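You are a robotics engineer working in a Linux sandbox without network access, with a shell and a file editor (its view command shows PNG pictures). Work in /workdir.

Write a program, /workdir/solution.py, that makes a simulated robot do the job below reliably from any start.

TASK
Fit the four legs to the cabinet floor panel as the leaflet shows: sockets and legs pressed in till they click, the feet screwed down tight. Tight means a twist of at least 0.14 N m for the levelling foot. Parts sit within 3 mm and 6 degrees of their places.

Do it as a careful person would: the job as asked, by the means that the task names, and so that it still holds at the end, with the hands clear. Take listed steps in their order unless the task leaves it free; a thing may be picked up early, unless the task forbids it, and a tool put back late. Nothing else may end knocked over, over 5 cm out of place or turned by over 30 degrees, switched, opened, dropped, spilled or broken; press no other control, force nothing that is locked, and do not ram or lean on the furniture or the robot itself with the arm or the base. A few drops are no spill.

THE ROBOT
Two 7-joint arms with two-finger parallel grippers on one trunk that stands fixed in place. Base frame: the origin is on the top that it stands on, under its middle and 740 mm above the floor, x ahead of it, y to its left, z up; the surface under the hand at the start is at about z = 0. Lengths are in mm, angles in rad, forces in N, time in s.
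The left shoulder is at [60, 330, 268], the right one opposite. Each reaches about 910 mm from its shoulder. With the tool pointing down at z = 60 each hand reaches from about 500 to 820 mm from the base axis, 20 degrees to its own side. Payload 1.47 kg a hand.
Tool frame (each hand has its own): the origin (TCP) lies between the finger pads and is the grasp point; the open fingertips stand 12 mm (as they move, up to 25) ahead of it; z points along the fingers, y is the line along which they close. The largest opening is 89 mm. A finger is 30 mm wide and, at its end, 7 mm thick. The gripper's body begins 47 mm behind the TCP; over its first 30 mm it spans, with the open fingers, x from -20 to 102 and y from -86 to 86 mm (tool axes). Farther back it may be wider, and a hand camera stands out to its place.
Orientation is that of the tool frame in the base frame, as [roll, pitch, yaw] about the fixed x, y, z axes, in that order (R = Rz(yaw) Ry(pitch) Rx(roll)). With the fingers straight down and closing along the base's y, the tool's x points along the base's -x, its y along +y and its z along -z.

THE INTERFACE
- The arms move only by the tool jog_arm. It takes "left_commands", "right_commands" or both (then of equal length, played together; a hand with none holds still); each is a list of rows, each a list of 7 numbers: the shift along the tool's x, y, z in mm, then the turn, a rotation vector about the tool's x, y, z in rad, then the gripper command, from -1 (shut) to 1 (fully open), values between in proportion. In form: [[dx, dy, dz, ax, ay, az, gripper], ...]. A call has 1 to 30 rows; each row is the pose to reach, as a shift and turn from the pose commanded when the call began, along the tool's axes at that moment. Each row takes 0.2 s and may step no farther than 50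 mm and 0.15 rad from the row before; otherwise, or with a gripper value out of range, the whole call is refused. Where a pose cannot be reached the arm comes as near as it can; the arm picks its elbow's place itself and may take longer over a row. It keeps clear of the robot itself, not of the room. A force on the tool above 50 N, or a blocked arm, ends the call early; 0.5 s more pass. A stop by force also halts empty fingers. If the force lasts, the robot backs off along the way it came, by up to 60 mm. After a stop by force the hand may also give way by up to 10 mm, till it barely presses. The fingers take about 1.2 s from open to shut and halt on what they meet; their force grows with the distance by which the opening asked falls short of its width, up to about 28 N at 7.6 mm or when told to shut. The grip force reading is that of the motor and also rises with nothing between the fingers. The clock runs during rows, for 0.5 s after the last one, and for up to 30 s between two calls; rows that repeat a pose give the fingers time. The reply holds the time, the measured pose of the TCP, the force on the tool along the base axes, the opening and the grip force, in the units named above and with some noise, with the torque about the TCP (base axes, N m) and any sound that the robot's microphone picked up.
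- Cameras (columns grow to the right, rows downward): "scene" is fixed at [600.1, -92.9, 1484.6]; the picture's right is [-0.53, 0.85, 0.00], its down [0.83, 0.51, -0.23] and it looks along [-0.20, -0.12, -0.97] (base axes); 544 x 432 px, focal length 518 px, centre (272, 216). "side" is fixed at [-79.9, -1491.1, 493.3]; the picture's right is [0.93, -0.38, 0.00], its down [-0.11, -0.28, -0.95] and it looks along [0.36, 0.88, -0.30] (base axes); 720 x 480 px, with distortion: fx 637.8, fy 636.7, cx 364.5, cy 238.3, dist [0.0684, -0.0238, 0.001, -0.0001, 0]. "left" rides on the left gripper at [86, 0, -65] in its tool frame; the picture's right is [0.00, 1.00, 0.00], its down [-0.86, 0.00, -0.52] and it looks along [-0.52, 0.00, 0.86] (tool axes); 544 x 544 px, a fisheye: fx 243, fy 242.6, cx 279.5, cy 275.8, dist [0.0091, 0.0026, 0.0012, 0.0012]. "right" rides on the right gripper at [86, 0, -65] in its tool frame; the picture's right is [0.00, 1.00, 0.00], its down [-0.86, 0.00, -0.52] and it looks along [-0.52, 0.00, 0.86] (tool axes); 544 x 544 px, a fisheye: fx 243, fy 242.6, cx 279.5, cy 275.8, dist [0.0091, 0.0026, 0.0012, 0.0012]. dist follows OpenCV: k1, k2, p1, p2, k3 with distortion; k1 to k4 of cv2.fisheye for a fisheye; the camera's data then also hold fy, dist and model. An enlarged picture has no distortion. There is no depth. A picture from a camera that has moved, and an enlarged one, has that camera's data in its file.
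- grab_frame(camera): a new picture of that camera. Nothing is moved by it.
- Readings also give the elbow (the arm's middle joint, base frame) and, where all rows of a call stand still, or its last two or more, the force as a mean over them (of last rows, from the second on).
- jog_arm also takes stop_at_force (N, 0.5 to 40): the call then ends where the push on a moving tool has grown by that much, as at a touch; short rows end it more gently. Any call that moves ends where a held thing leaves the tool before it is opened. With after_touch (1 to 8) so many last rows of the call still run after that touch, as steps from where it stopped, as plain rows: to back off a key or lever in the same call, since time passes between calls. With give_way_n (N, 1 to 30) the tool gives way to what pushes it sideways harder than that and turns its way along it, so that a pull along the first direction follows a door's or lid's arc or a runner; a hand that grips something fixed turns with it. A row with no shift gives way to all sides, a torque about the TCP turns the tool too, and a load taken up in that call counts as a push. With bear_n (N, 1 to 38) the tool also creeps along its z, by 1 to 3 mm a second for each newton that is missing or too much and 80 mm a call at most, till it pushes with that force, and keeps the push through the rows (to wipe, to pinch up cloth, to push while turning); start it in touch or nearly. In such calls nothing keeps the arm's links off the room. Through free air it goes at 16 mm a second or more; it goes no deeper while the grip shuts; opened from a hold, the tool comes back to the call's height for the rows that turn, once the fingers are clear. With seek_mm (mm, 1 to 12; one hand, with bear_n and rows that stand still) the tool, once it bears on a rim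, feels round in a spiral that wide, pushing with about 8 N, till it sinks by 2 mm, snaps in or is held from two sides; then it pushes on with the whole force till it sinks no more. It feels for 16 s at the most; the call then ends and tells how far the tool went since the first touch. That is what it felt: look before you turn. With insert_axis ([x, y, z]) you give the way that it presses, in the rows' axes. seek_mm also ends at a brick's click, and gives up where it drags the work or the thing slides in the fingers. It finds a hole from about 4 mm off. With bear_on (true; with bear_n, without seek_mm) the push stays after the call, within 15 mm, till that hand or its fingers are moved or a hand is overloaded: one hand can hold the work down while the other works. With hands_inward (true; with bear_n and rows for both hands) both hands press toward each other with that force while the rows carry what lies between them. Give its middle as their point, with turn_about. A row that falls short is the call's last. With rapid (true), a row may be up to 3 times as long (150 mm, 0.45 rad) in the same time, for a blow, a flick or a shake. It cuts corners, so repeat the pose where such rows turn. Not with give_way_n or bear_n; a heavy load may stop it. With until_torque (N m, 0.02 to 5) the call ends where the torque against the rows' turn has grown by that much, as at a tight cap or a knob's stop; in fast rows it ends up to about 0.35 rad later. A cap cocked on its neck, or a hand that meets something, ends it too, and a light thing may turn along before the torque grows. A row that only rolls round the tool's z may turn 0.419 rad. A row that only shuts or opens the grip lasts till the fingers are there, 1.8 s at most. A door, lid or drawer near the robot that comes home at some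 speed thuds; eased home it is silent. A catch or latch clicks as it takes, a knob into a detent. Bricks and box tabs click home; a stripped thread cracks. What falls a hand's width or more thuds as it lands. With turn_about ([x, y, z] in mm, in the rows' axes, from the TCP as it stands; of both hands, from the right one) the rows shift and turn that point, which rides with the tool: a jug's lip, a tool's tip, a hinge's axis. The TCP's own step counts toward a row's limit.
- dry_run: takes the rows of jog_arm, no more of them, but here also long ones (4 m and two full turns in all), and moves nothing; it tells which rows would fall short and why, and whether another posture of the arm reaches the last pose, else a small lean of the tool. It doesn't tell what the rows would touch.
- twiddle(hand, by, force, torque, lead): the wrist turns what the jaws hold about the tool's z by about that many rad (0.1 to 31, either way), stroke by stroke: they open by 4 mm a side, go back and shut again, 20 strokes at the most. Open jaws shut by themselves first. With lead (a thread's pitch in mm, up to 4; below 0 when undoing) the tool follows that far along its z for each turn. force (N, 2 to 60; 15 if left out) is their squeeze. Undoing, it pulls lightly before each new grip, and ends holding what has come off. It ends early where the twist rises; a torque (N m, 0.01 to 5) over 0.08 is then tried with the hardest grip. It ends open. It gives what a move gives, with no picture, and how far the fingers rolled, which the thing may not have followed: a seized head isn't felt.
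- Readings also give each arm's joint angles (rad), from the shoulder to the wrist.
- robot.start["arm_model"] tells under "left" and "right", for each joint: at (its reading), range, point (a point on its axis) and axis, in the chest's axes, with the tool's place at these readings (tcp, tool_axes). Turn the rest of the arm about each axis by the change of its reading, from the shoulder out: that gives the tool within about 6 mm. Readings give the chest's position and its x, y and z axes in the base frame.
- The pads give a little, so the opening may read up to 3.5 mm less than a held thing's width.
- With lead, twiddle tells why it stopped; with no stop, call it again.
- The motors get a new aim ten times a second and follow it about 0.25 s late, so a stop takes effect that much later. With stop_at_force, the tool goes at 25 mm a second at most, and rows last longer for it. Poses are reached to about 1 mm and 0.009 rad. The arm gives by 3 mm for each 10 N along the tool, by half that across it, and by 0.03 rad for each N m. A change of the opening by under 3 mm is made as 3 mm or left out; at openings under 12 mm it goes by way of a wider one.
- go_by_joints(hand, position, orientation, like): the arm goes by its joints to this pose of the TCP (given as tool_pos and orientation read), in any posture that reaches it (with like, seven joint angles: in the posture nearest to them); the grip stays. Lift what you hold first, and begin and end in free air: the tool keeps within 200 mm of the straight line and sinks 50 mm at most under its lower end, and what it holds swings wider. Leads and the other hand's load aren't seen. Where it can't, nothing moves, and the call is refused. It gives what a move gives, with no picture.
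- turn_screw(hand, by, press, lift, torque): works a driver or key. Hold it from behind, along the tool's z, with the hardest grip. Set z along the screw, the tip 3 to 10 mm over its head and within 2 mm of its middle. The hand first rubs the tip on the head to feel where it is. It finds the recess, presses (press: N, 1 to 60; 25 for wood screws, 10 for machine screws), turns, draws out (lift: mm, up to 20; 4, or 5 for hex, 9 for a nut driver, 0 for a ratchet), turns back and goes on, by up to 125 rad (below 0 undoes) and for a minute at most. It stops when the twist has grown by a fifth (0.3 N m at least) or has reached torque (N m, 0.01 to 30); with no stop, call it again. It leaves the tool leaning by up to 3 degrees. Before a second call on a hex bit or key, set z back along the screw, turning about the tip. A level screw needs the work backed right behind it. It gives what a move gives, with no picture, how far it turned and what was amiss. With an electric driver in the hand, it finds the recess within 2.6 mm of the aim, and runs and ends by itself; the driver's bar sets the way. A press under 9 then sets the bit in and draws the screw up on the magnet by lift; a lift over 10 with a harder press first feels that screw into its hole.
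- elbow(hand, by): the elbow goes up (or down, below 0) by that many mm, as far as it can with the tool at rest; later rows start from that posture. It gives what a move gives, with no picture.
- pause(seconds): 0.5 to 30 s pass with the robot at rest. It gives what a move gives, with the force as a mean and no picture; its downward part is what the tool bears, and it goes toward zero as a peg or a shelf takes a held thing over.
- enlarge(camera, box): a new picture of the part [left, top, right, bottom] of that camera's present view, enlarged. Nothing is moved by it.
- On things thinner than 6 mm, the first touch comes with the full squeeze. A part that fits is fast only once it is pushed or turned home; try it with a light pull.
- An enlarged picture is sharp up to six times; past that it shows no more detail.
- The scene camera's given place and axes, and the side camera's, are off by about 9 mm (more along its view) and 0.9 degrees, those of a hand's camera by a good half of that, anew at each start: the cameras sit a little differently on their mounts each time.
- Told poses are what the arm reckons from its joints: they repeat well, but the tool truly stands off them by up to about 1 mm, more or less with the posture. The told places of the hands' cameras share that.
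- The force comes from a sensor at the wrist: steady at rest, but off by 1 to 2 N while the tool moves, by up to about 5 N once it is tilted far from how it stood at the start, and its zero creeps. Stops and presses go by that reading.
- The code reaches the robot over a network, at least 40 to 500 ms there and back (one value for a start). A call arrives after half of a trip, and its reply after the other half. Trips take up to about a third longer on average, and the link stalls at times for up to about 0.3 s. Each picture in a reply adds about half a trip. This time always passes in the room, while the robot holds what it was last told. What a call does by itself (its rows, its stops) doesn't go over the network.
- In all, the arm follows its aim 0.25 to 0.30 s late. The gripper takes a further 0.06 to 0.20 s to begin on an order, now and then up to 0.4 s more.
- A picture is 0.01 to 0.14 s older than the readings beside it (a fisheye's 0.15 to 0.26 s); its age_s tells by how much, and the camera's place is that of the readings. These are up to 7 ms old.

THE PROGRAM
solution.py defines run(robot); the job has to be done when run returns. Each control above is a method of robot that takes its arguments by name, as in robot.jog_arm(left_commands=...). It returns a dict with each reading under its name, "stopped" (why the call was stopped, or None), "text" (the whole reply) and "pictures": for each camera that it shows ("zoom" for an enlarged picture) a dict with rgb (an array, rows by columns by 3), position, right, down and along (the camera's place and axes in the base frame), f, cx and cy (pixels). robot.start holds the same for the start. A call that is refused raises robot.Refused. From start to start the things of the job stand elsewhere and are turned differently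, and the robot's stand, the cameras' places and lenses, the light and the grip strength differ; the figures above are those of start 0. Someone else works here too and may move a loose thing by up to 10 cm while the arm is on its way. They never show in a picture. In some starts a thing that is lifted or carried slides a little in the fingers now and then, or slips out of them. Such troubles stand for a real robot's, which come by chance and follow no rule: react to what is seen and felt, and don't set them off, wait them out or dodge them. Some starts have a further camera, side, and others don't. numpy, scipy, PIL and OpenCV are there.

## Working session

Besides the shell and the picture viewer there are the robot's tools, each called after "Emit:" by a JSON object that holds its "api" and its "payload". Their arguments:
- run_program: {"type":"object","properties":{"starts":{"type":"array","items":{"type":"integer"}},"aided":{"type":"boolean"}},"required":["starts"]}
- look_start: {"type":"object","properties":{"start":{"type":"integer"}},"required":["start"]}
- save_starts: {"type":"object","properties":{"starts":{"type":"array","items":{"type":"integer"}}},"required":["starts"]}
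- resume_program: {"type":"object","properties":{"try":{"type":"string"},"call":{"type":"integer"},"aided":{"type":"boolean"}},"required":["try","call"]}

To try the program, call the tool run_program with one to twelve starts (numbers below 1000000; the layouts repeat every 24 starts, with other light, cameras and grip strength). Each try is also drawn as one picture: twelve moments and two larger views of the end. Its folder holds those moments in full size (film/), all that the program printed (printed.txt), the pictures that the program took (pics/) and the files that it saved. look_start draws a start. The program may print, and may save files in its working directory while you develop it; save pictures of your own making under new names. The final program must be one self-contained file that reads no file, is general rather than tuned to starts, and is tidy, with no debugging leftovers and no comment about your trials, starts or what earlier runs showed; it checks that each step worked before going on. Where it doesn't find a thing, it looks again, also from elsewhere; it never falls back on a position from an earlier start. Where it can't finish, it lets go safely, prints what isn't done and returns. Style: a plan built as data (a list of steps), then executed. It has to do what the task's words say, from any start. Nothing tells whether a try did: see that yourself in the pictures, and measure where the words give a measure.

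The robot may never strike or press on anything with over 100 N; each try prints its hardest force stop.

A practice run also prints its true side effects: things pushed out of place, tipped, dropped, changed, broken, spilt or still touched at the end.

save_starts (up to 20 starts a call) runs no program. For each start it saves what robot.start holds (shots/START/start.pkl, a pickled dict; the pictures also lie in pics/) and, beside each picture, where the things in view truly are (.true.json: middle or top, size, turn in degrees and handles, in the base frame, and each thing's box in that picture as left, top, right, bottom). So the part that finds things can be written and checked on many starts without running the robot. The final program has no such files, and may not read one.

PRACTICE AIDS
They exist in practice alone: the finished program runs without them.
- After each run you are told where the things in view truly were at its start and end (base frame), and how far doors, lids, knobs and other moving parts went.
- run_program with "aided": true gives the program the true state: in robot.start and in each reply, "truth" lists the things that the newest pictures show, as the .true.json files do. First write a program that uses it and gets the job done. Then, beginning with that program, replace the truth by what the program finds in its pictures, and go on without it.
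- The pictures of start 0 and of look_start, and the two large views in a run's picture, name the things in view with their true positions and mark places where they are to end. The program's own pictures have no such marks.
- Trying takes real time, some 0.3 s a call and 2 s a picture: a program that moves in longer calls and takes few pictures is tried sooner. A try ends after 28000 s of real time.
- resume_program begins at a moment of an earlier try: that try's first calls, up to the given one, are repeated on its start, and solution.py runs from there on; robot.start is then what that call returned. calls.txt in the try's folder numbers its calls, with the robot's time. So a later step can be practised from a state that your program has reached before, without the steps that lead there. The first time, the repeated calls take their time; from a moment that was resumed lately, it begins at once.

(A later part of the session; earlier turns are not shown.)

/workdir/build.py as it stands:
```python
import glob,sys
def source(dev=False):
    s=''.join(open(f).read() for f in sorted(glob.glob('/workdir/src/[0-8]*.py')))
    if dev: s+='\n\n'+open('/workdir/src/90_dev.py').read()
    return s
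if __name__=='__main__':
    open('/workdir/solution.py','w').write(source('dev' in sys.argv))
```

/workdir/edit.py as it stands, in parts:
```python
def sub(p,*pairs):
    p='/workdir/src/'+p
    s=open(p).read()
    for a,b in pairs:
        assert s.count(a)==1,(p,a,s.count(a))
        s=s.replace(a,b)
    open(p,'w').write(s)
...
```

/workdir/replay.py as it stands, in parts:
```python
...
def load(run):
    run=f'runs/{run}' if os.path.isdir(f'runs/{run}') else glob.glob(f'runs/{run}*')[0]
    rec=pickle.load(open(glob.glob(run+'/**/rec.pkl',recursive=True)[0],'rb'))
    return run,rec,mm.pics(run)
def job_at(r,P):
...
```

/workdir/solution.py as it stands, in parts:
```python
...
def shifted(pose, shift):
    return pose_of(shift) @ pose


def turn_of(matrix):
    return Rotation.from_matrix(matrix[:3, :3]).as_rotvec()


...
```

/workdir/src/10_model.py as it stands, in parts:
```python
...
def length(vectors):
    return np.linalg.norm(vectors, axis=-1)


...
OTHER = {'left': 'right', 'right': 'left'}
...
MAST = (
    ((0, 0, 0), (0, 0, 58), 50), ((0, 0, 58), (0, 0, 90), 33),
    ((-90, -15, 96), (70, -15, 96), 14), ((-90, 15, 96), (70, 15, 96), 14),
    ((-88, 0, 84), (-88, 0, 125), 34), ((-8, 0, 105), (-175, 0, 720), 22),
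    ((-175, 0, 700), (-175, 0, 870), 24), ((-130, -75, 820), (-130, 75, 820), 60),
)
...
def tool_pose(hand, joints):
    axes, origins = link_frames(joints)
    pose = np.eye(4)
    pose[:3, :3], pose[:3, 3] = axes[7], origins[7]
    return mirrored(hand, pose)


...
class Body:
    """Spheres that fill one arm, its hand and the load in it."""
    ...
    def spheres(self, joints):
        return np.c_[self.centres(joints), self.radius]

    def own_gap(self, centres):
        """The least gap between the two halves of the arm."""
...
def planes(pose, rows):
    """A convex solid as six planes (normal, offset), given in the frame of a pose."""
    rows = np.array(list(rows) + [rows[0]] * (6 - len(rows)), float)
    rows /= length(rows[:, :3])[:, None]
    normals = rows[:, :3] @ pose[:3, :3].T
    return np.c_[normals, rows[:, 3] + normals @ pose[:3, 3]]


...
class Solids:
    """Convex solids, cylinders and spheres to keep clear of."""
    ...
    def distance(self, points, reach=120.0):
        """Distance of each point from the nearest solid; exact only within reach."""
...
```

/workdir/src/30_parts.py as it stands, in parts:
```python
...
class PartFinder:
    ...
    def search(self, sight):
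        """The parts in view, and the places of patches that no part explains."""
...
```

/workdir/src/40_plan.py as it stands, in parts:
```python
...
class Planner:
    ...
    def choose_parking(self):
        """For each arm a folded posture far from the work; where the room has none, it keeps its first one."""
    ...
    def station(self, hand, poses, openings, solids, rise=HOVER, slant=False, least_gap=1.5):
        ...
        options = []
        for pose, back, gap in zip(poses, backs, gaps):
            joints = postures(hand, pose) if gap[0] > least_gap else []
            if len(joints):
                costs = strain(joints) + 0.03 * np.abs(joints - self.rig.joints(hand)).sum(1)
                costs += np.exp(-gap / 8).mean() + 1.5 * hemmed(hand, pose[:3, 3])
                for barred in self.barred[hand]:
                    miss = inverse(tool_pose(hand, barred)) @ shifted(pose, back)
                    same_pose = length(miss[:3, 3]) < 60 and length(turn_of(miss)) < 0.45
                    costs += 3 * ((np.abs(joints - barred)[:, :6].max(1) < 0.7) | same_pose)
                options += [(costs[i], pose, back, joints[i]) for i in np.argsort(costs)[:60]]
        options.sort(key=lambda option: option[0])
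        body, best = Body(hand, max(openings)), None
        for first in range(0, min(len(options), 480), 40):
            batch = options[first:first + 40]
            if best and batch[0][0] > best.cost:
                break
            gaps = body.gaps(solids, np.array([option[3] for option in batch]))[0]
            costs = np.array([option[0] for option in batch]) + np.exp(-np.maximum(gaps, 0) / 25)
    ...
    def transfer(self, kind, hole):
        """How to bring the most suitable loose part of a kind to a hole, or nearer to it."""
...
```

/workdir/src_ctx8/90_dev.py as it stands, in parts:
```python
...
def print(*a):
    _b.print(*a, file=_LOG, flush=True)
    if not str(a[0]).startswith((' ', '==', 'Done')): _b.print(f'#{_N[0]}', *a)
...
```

```bash
cd /workdir; python3 build.py; awk '/== screw down foot 1/,/== screw down foot 2/' runs/043_start249/log.txt | grep -v "twi\|refine_panel" | cut -c1-330 | head -48; grep -h "transfer" runs/043_start249/log.txt | tail -5 | cut -c1-170; grep -c "does not take up" runs/0[23]*/log.txt | grep -v ":0"
```

```text
== screw down foot 1 (call 233, real 294s)
    transfer (0.1s) left f0(122,-103)r296e1.9 angle 0 open 77.0 cost 0.9 hole [253.73 -75.77] spot None
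  #234 t408 go_ l [203.4 -94.5 171. ] tilt9 w88.7 F[-0.8, 0.0, 0.9]  q[ 1.19  0.07  0.11  2.11 -0.13  1.07 -0.72] dq0.07 dp1.7
  #235 go_by_joints REFUSED go_by_joints was refused: it found no way there; nothing moved {'hand': 'left', 'position': [122.34952064014051, -102.68568217843517, 138.62093276510348], 'like': [1.3375668840416708, 0.014074535312918371, 0.09026297855480364, 2.3003941038473346, -0.0017252472096717906, 0.827180796423453, -0.665404830
  #236 t409 jog l [181.5 -96.7 161.9] tilt6 w88.7 F[-0.6, 0.3, 0.8] 
  #237 go_by_joints REFUSED go_by_joints was refused: it found no way there; nothing moved {'hand': 'left', 'position': [122.34952064014051, -102.68568217843517, 138.62093276510348], 'like': [1.3375668840416708, 0.014074535312918371, 0.09026297855480364, 2.3003941038473346, -0.0017252472096717906, 0.827180796423453, -0.665404830
  #238 t410 jog l [181.7 -96.5 161.9] tilt6 w88.7 F[-0.5, 0.1, 0.7] 
  #239 go_by_joints REFUSED go_by_joints was refused: it found no way there; nothing moved {'hand': 'left', 'position': [122.34952064014051, -102.68568217843517, 138.62093276510348], 'like': [1.3375668840416708, 0.014074535312918371, 0.09026297855480364, 2.3003941038473346, -0.0017252472096717906, 0.827180796423453, -0.665404830
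  #240 t412 jog l [181.7 -96.5 161.9] tilt6 w88.7 F[-0.6, 0.1, 0.8] 
  #241 go_by_joints REFUSED go_by_joints was refused: it found no way there; nothing moved {'hand': 'left', 'position': [122.34952064014051, -102.68568217843517, 138.62093276510348], 'like': [1.3375668840416708, 0.014074535312918371, 0.09026297855480364, 2.3003941038473346, -0.0017252472096717906, 0.827180796423453, -0.665404830
  #242 t413 jog l [181.7 -96.5 161.9] tilt6 w88.7 F[-0.5, 0.1, 0.8] 
  #243 go_by_joints REFUSED go_by_joints was refused: it found no way there; nothing moved {'hand': 'left', 'position': [122.34952064014051, -102.68568217843517, 138.62093276510348], 'like': [1.3375668840416708, 0.014074535312918371, 0.09026297855480364, 2.3003941038473346, -0.0017252472096717906, 0.827180796423453, -0.665404830
  #244 t414 jog l [181.7 -96.5 161.9] tilt6 w88.7 F[-0.5, 0.1, 0.7] 
  #245 go_by_joints REFUSED go_by_joints was refused: it found no way there; nothing moved {'hand': 'left', 'position': [122.34952064014051, -102.68568217843517, 138.62093276510348], 'like': [1.3375668840416708, 0.014074535312918371, 0.09026297855480364, 2.3003941038473346, -0.0017252472096717906, 0.827180796423453, -0.665404830
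  #246 t415 jog l [181.7 -96.5 161.9] tilt6 w88.7 F[-0.5, 0.1, 0.7] 
screw down foot 1: the left arm does not take up the posture asked for
    transfer (0.1s) right f0(140,66)r268e1.0 angle 0 open 77.0 cost 1.0 hole [253.73 -75.77] spot None
  #247 t418 go_ l [389.2 197.1 260.8] tilt4 w88.7 F[-0.8, 0.0, 0.5]  q[ 0.35 -0.37  0.07  2.31 -0.04  1.25 -0.36] dq0.00 dp1.6
  #248 t420 go_ l [278.5 449.5 312.5] tilt0 w88.7 F[-0.1, 0.5, 0.7]  q[-0.5  -0.8  -0.    2.45  0.    1.49  0.  ] dq0.00 dp1.5
  #249 t422 go_ r [ 271.9 -540.   278.8] tilt0 w88.7 F[-0.2, -0.1, 0.3]  q[-0.81 -0.62  0.03  2.44  0.01  1.32  0.01] dq0.00 dp2.1
  #250 t424 go_ r [ 401.4 -351.7  237.8] tilt1 w88.7 F[0.1, 0.0, 0.2]  q[-0.11 -0.44  0.04  2.43  0.01  1.15  0.03] dq0.00 dp2.4
  #251 t426 go_ r [ 359.9 -101.9  190.4] tilt1 w88.7 F[0.0, 0.0, 0.2]  q[ 0.57 -0.27  0.08  2.43  0.01  0.98  0.04] dq0.02 dp1.6
  #252 t429 go_ r [140.6  66.  137.8] tilt0 w88.7 F[0.0, -0.1, 0.2]  q[ 1.25 -0.09  0.12  2.42  0.02  0.81  0.05] dq0.05 dp1.3
  #254 pic 42 right
    seat_error (0.0s) -1.0 sup 0.07
    seat_error (0.0s) 0.0 sup 0.00
    search (0.0s) f0(140,66)r222e0.7 f0(122,-104)r327e1.1
    notice (0.1s)  | loose ffff doubts 8
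  #255 t432 jog r [139.4  65.7  98. ] tilt0 w76.9 F[0.0, -0.1, 0.4] 
  #256 t435 jog r [139.9  66.3  38.3] tilt0 w76.9 F[0.3, -0.4, 0.3] {'stop_at_force': 6.0}
  #257 t437 jog r [140.1  66.1  38.8] tilt0 w56.0 F[0.1, -0.4, 0.4] 
  #258 t439 jog r [140.4  66.  138.9] tilt0 w56.0 F[0.1, 0.0, 0.0] 
  #259 t441 go_ r [253.7 -73.9 220.6] tilt0 w56.0 F[0.0, -0.2, 0.0]  q[ 0.85 -0.51  0.07  2.53  0.03  1.12 -0.16] dq0.01 dp2.1
  #261 pic 43 right
    find_hold (0.0s) end [-0.45  0.   38.8 ] d [ 0.24 -0.09 -0.5 ] tilt 1.6 sup 0.88 hits 39
  #262 t444 jog r [255.6 -73.7 200.7] tilt1 w56.0 F[-0.1, 0.0, 0.0] 
  #263 t446 jog r [255.4 -73.5 171.5] tilt2 w56.0 F[0.0, -0.1, 0.1] {'stop_at_force': 5.0}
  #264 t448 jog r [255.9 -74.2 170.1] tilt2 w56.0 F[0.1, 0.0, -0.1] 
  #265 t450 jog r [255.6 -73.8 148.2] tilt1 w56.0 F[0.2, -0.9, 1.2] {'stop_at_force': 5.0} STOP stopped in row 10 (right hand): touch
    stroke (0.0s) -1.2 2.0
  #266 t452 jog r [255.6 -73.8 148.1] tilt1 w72.0 F[0.2, -0.2, 0.4] 
  #267 t453 jog r [256.  -73.4 148.1] tilt1 w72.0 F[-0.1, -0.3, 0.2] 
  #269 t464 jog r [255.7 -73.4 147.6] tilt1 w70.4 F[0.3, 0.0, 0.4] 
  #271 t475 jog r [255.3 -74.2 146.6] tilt1 w70.7 F[0.0, -0.1, 0.1] 
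  #273 t486 jog r [255.  -74.3 145.9] tilt1 w70.4 F[-0.3, -0.2, 0.1] 
  #275 t496 jog r [254.6 -74.5 145.4] tilt1 w70.7 F[0.0, -0.2, 0.2] 
  #277 t507 jog r [255.1 -73.7 144.3] tilt1 w70.7 F[-0.2, 0.0, 0.1] 
  #279 t518 jog r [255.1 -74.  143.1] tilt1 w70.4 F[-0.2, -0.3, 0.2] 
    transfer (0.1s) left f0(122,-103)r296e1.9 angle 0 open 77.0 cost 0.9 hole [253.73 -75.77] spot None
    transfer (0.1s) right f0(140,66)r268e1.0 angle 0 open 77.0 cost 1.0 hole [253.73 -75.77] spot None
    transfer (0.1s) right f0(234,-548)r217e4.2 angle 0 open 77.0 cost 1.6 hole [ 257.68 -424.06] spot None
    transfer (0.1s) right f0(451,-550)r302e2.4 angle 0 open 77.0 cost 0.7 hole [ 425.72 -422.74] spot None
    transfer (0.6s) right f0(122,-104)r327e1.1 angle 0 open 77.0 cost 1.5 hole [423.22 -73.32] spot None
runs/021_start21/log.txt:7
runs/021_start22/log.txt:1
```

```bash
cd /workdir; grep " go_ r " runs/043_start249/log.txt | awk -F'#' '{split($2,a," "); if (a[1]<234) print}' | tail -1 | cut -c1-160; cat > t_tmp.py <<'E'
import re,numpy as np,build
exec(build.source())
np.set_printoptions(suppress=True,precision=1,linewidth=200)
def gaps(hand,q,qo):
    b=Body(hand); a=b.spheres(q); bo=Body(OTHER[hand]); o=bo.spheres(qo)
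    d=length(a[:,None,:3]-o[:,:3])-a[:,3:]-o[:,3]
    i,j=np.unravel_index(np.argmin(d),d.shape)
    m=Solids([planes(np.eye(4),[(0,0,1,-1e3)])],list(MAST),np.zeros((0,4))).distance(a[:,:3],500)-a[:,3]
    return f'other {d.min():.0f} (links {b.link[i]},{bo.link[j]}) mast {m.min():.0f} (link {b.link[np.argmin(m)]}) own {b.own_gap(a[None,:,:3])[0]:.0f}'
L=open('runs/043_start249/log.txt').read().split('\n')
Q={}
for l in L:
    m=re.search(r'#(\d+) t\d+ go_ (\w) .* q\[(.*?)\]',l)
    if m and int(m.group(1))<235: Q[m.group(2)]=np.array(m.group(3).split(),float)
goal=np.array([1.3375668840416708, 0.014074535312918371, 0.09026297855480364, 2.3003941038473346, -0.0017252472096717906, 0.827180796423453, -0.6654])
for s in (0,0.27,0.5,1): q=Q['l']*(1-s)+goal*s; print(s,tool_pose('left',q)[:3,3],gaps('left',q,Q['r']))
# least gaps between the arms that the robot has accepted, and those refused
import glob,os,ast
acc=[];ref=[]
for run in sorted(glob.glob('runs/0[234]*')):
    f=run+'/log.txt'
    if not os.path.exists(f): continue
    Q={}
    for l in open(f):
        m=re.search(r'#(\d+) t\d+ go_ (\w) .* q\[(.*?)\]',l)
        if m:
            Q[m.group(2)]=np.array(m.group(3).split(),float); h=m.group(2)
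            if len(Q)==2: acc.append((gaps({'l':'left','r':'right'}[h],Q[h],Q['r' if h=='l' else 'l']),run[5:],m.group(1)))
        m=re.search(r"#(\d+) go_by_joints REFUSED.*'hand': '(\w+)'.*'like': (\[.*?\])",l)
        if m and len(Q)==2: ref.append((gaps(m.group(2),np.array(ast.literal_eval(m.group(3))),Q['r' if m.group(2)=='left' else 'l']),run[5:]))
acc.sort(key=lambda a:int(a[0].split()[1])); print(len(acc)); print(*acc[:14],sep='\n')
ref=sorted(set(ref),key=lambda a:int(a[0].split()[1])); print('refused',len(ref)); print(*ref[:22],sep='\n')
E
python3 t_tmp.py
```

```text
  #209 t361 go_ r [  77.4 -578.8  312.1] tilt0 w88.7 F[0.0, 0.1, 0.2]  q[-1.52 -0.8   0.01  2.45  0.01  1.49 -0.01] dq0.02 dp1.5
0 [201.7 -95.5 171.9] other 37 (links 5,1) mast 110 (link 7) own 166
0.27 [179.3 -99.5 162.1] other 33 (links 5,1) mast 91 (link 7) own 162
0.5 [ 160.7 -101.6  154.3] other 26 (links 5,2) mast 75 (link 7) own 159
1 [ 122.3 -102.7  138.6] other 15 (links 5,1) mast 47 (link 7) own 152
5233
('other 13 (links 7,1) mast 107 (link 7) own 156', '021_start18', '162')
('other 14 (links 7,1) mast 161 (link 1) own 205', '022_start37', '166')
('other 15 (links 7,1) mast 169 (link 1) own 202', '022_start41', '82')
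('other 15 (links 5,1) mast 31 (link 7) own 109', '023_start49', '85')
('other 15 (links 7,1) mast 55 (link 7) own 159', '023_start53', '84')
('other 16 (links 5,1) mast 157 (link 7) own 194', '022_start39', '170')
('other 16 (links 5,1) mast 153 (link 7) own 194', '023_start39', '168')
('other 16 (links 7,1) mast 53 (link 7) own 157', '035_start77', '107')
('other 16 (links 7,1) mast 53 (link 7) own 158', '036_start77', '116')
('other 17 (links 7,1) mast 177 (link 1) own 196', '021_start17', '130')
('other 17 (links 5,1) mast 43 (link 7) own 149', '023_start50', '88')
('other 17 (links 5,1) mast 56 (link 7) own 141', '023_start50', '95')
('other 17 (links 5,1) mast 154 (link 2) own 194', '034_start87', '161')
('other 18 (links 7,1) mast 177 (link 1) own 196', '023_start65', '84')
refused 83
('other 15 (links 5,1) mast 47 (link 7) own 152', '043_start249')
('other 20 (links 7,1) mast 72 (link 7) own 92', '034_start83')
('other 28 (links 5,2) mast 81 (link 7) own 153', '022_start37')
('other 29 (links 5,1) mast 106 (link 7) own 156', '034_start79')
('other 34 (links 7,1) mast 149 (link 7) own 172', '034_start87')
('other 42 (links 5,1) mast 107 (link 7) own 160', '022_start39')
('other 43 (links 5,1) mast 107 (link 7) own 160', '023_start39')
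('other 44 (links 7,2) mast 215 (link 1) own 183', '033_start72')
('other 46 (links 7,1) mast -44 (link 4) own 185', '021_start22')
('other 47 (links 7,1) mast -44 (link 4) own 185', '021_start22')
('other 120 (links 7,1) mast 170 (link 7) own 115', '022_start32')
('other 133 (links 7,1) mast -21 (link 4) own 185', '021_start22')
('other 134 (links 7,1) mast -21 (link 4) own 185', '021_start22')
('other 155 (links 3,1) mast 64 (link 3) own 22', '021_start22')
('other 158 (links 3,1) mast 88 (link 3) own 21', '021_start22')
('other 159 (links 3,1) mast 60 (link 3) own 19', '021_start22')
('other 164 (links 7,1) mast -36 (link 4) own 185', '021_start22')
('other 201 (links 7,1) mast -36 (link 5) own 195', '021_start22')
('other 201 (links 7,1) mast -53 (link 4) own 185', '021_start22')
('other 207 (links 7,1) mast -11 (link 5) own 196', '021_start22')
('other 210 (links 7,1) mast -4 (link 5) own 197', '021_start22')
('other 212 (links 7,1) mast -1 (link 5) own 197', '021_start22')
```

```bash
cd /workdir; python3 - <<'E'
from edit import *
sub('40_plan.py',
("""                    same_pose = length(miss[:3, 3]) < 60 and length(turn_of(miss)) < 0.45
                    costs += 3 * ((np.abs(joints - barred)[:, :6].max(1) < 0.7) | same_pose)
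""","""                    same_place = length(miss[:3, 3]) < 60
                    same_pose = same_place and length(turn_of(miss)) < 0.45
                    costs += 3 * ((np.abs(joints - barred)[:, :6].max(1) < 0.7) | same_pose) + 1.5 * same_place
"""))
E
python3 build.py; cat > t_tmp.py <<'E'
import sys,numpy as np
from replay import *
run,rec,P=load('043_start249')
r=[x for x in rec if x['fitted'][3]==['socket','leg'] and x['fitted'][2]==['socket','leg','foot'] and not x['load'] and len(x['loose'])==1][0]
for tag,src in (('before',open('final_037.py').read()),('after',open('solution.py').read())):
    S={}; exec(src,S)
    j,_=job_at(r,P); pl=S['Planner'](j.scene,j.rig); pl.choose_parking()
    pl.barred['left'].append(np.array([1.3376,0.014,0.09,2.30,0,0.827,-0.665]))
    for i in range(5):
        t=pl.transfer('foot',3); print(tag,t.hand,round(t.cost,2),t.spot is None)
        if t.hand=='right': break
        pl.barred['left'].append(t.pick.high)
E
python3 t_tmp.py; awk 'length>120' solution.py; python3 -c "print([(s,s%24) for s in (500025,731417,98222,412311,650008,77777,300030,888883,123452,999981,54334,246815)])"
```

```text
before right 1.54 True
after right 1.54 True
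[(500025, 9), (731417, 17), (98222, 14), (412311, 15), (650008, 16), (77777, 17), (300030, 6), (888883, 19), (123452, 20), (999981, 21), (54334, 22), (246815, 23)]
```

```bash
cd /workdir; export OMP_NUM_THREADS=1 OPENBLAS_NUM_THREADS=1; cat > t_tmp.py <<'E'
import sys,numpy as np
from replay import *
run,rec,P=load('043_start249')
r=[x for x in rec if x['fitted'][3]==['socket','leg'] and x['fitted'][2]==['socket','leg','foot'] and not x['load'] and len(x['loose'])==1][0]
M={}
for tag,src in (('before',open('final_037.py').read()),('after',open('solution.py').read())):
    M[tag]={}; exec(src,M[tag])
for d in ((0,0),(4,0),(-4,0),(0,4),(0,-4),(-4,4),(-4,-4),(-8,0),(4,4)):
    out=[]
    for tag,S in M.items():
        j,_=job_at(r,P); j.scene.loose[0].pose=shifted(j.scene.loose[0].pose,(*d,0)); pl=S['Planner'](j.scene,j.rig); pl.choose_parking()
        pl.barred['left'].append(np.array([1.3376,0.014,0.09,2.30,0,0.827,-0.665]))
        s=tag+':'
        for i in range(5):
            t=pl.transfer('foot',3); s+=f' {t.hand[0]}{t.cost:.1f}{"" if getattr(t,"spot",1) is None else "s"}'
            if t.hand=='right': break
            pl.barred['left'].append(t.pick.high)
        out.append(s)
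    print(d,*out,sep=' | ')
E
python3 t_tmp.py
```

```text
(0, 0) | before: r1.5 | after: r1.5
(4, 0) | before: l1.0 l1.1 l1.2 l1.4 r1.5 | after: r1.5
(-4, 0) | before: r1.6 | after: r1.6
(0, 4) | before: l1.1 l1.2 l1.2 l1.4 r1.5 | after: r1.5
(0, -4) | before: r1.6 | after: r1.6
(-4, 4) | before: r1.5 | after: r1.5
(-4, -4) | before: r1.6 | after: r1.6
(-8, 0) | before: r1.6 | after: r1.6
(4, 4) | before: l1.0 l1.1 l1.2 l1.4 r1.5 | after: r1.5
```

```bash
cd /workdir; python3 build.py; grep -c "_LOG\|truth" solution.py; cp solution.py final_044.py
```

```text
0
```

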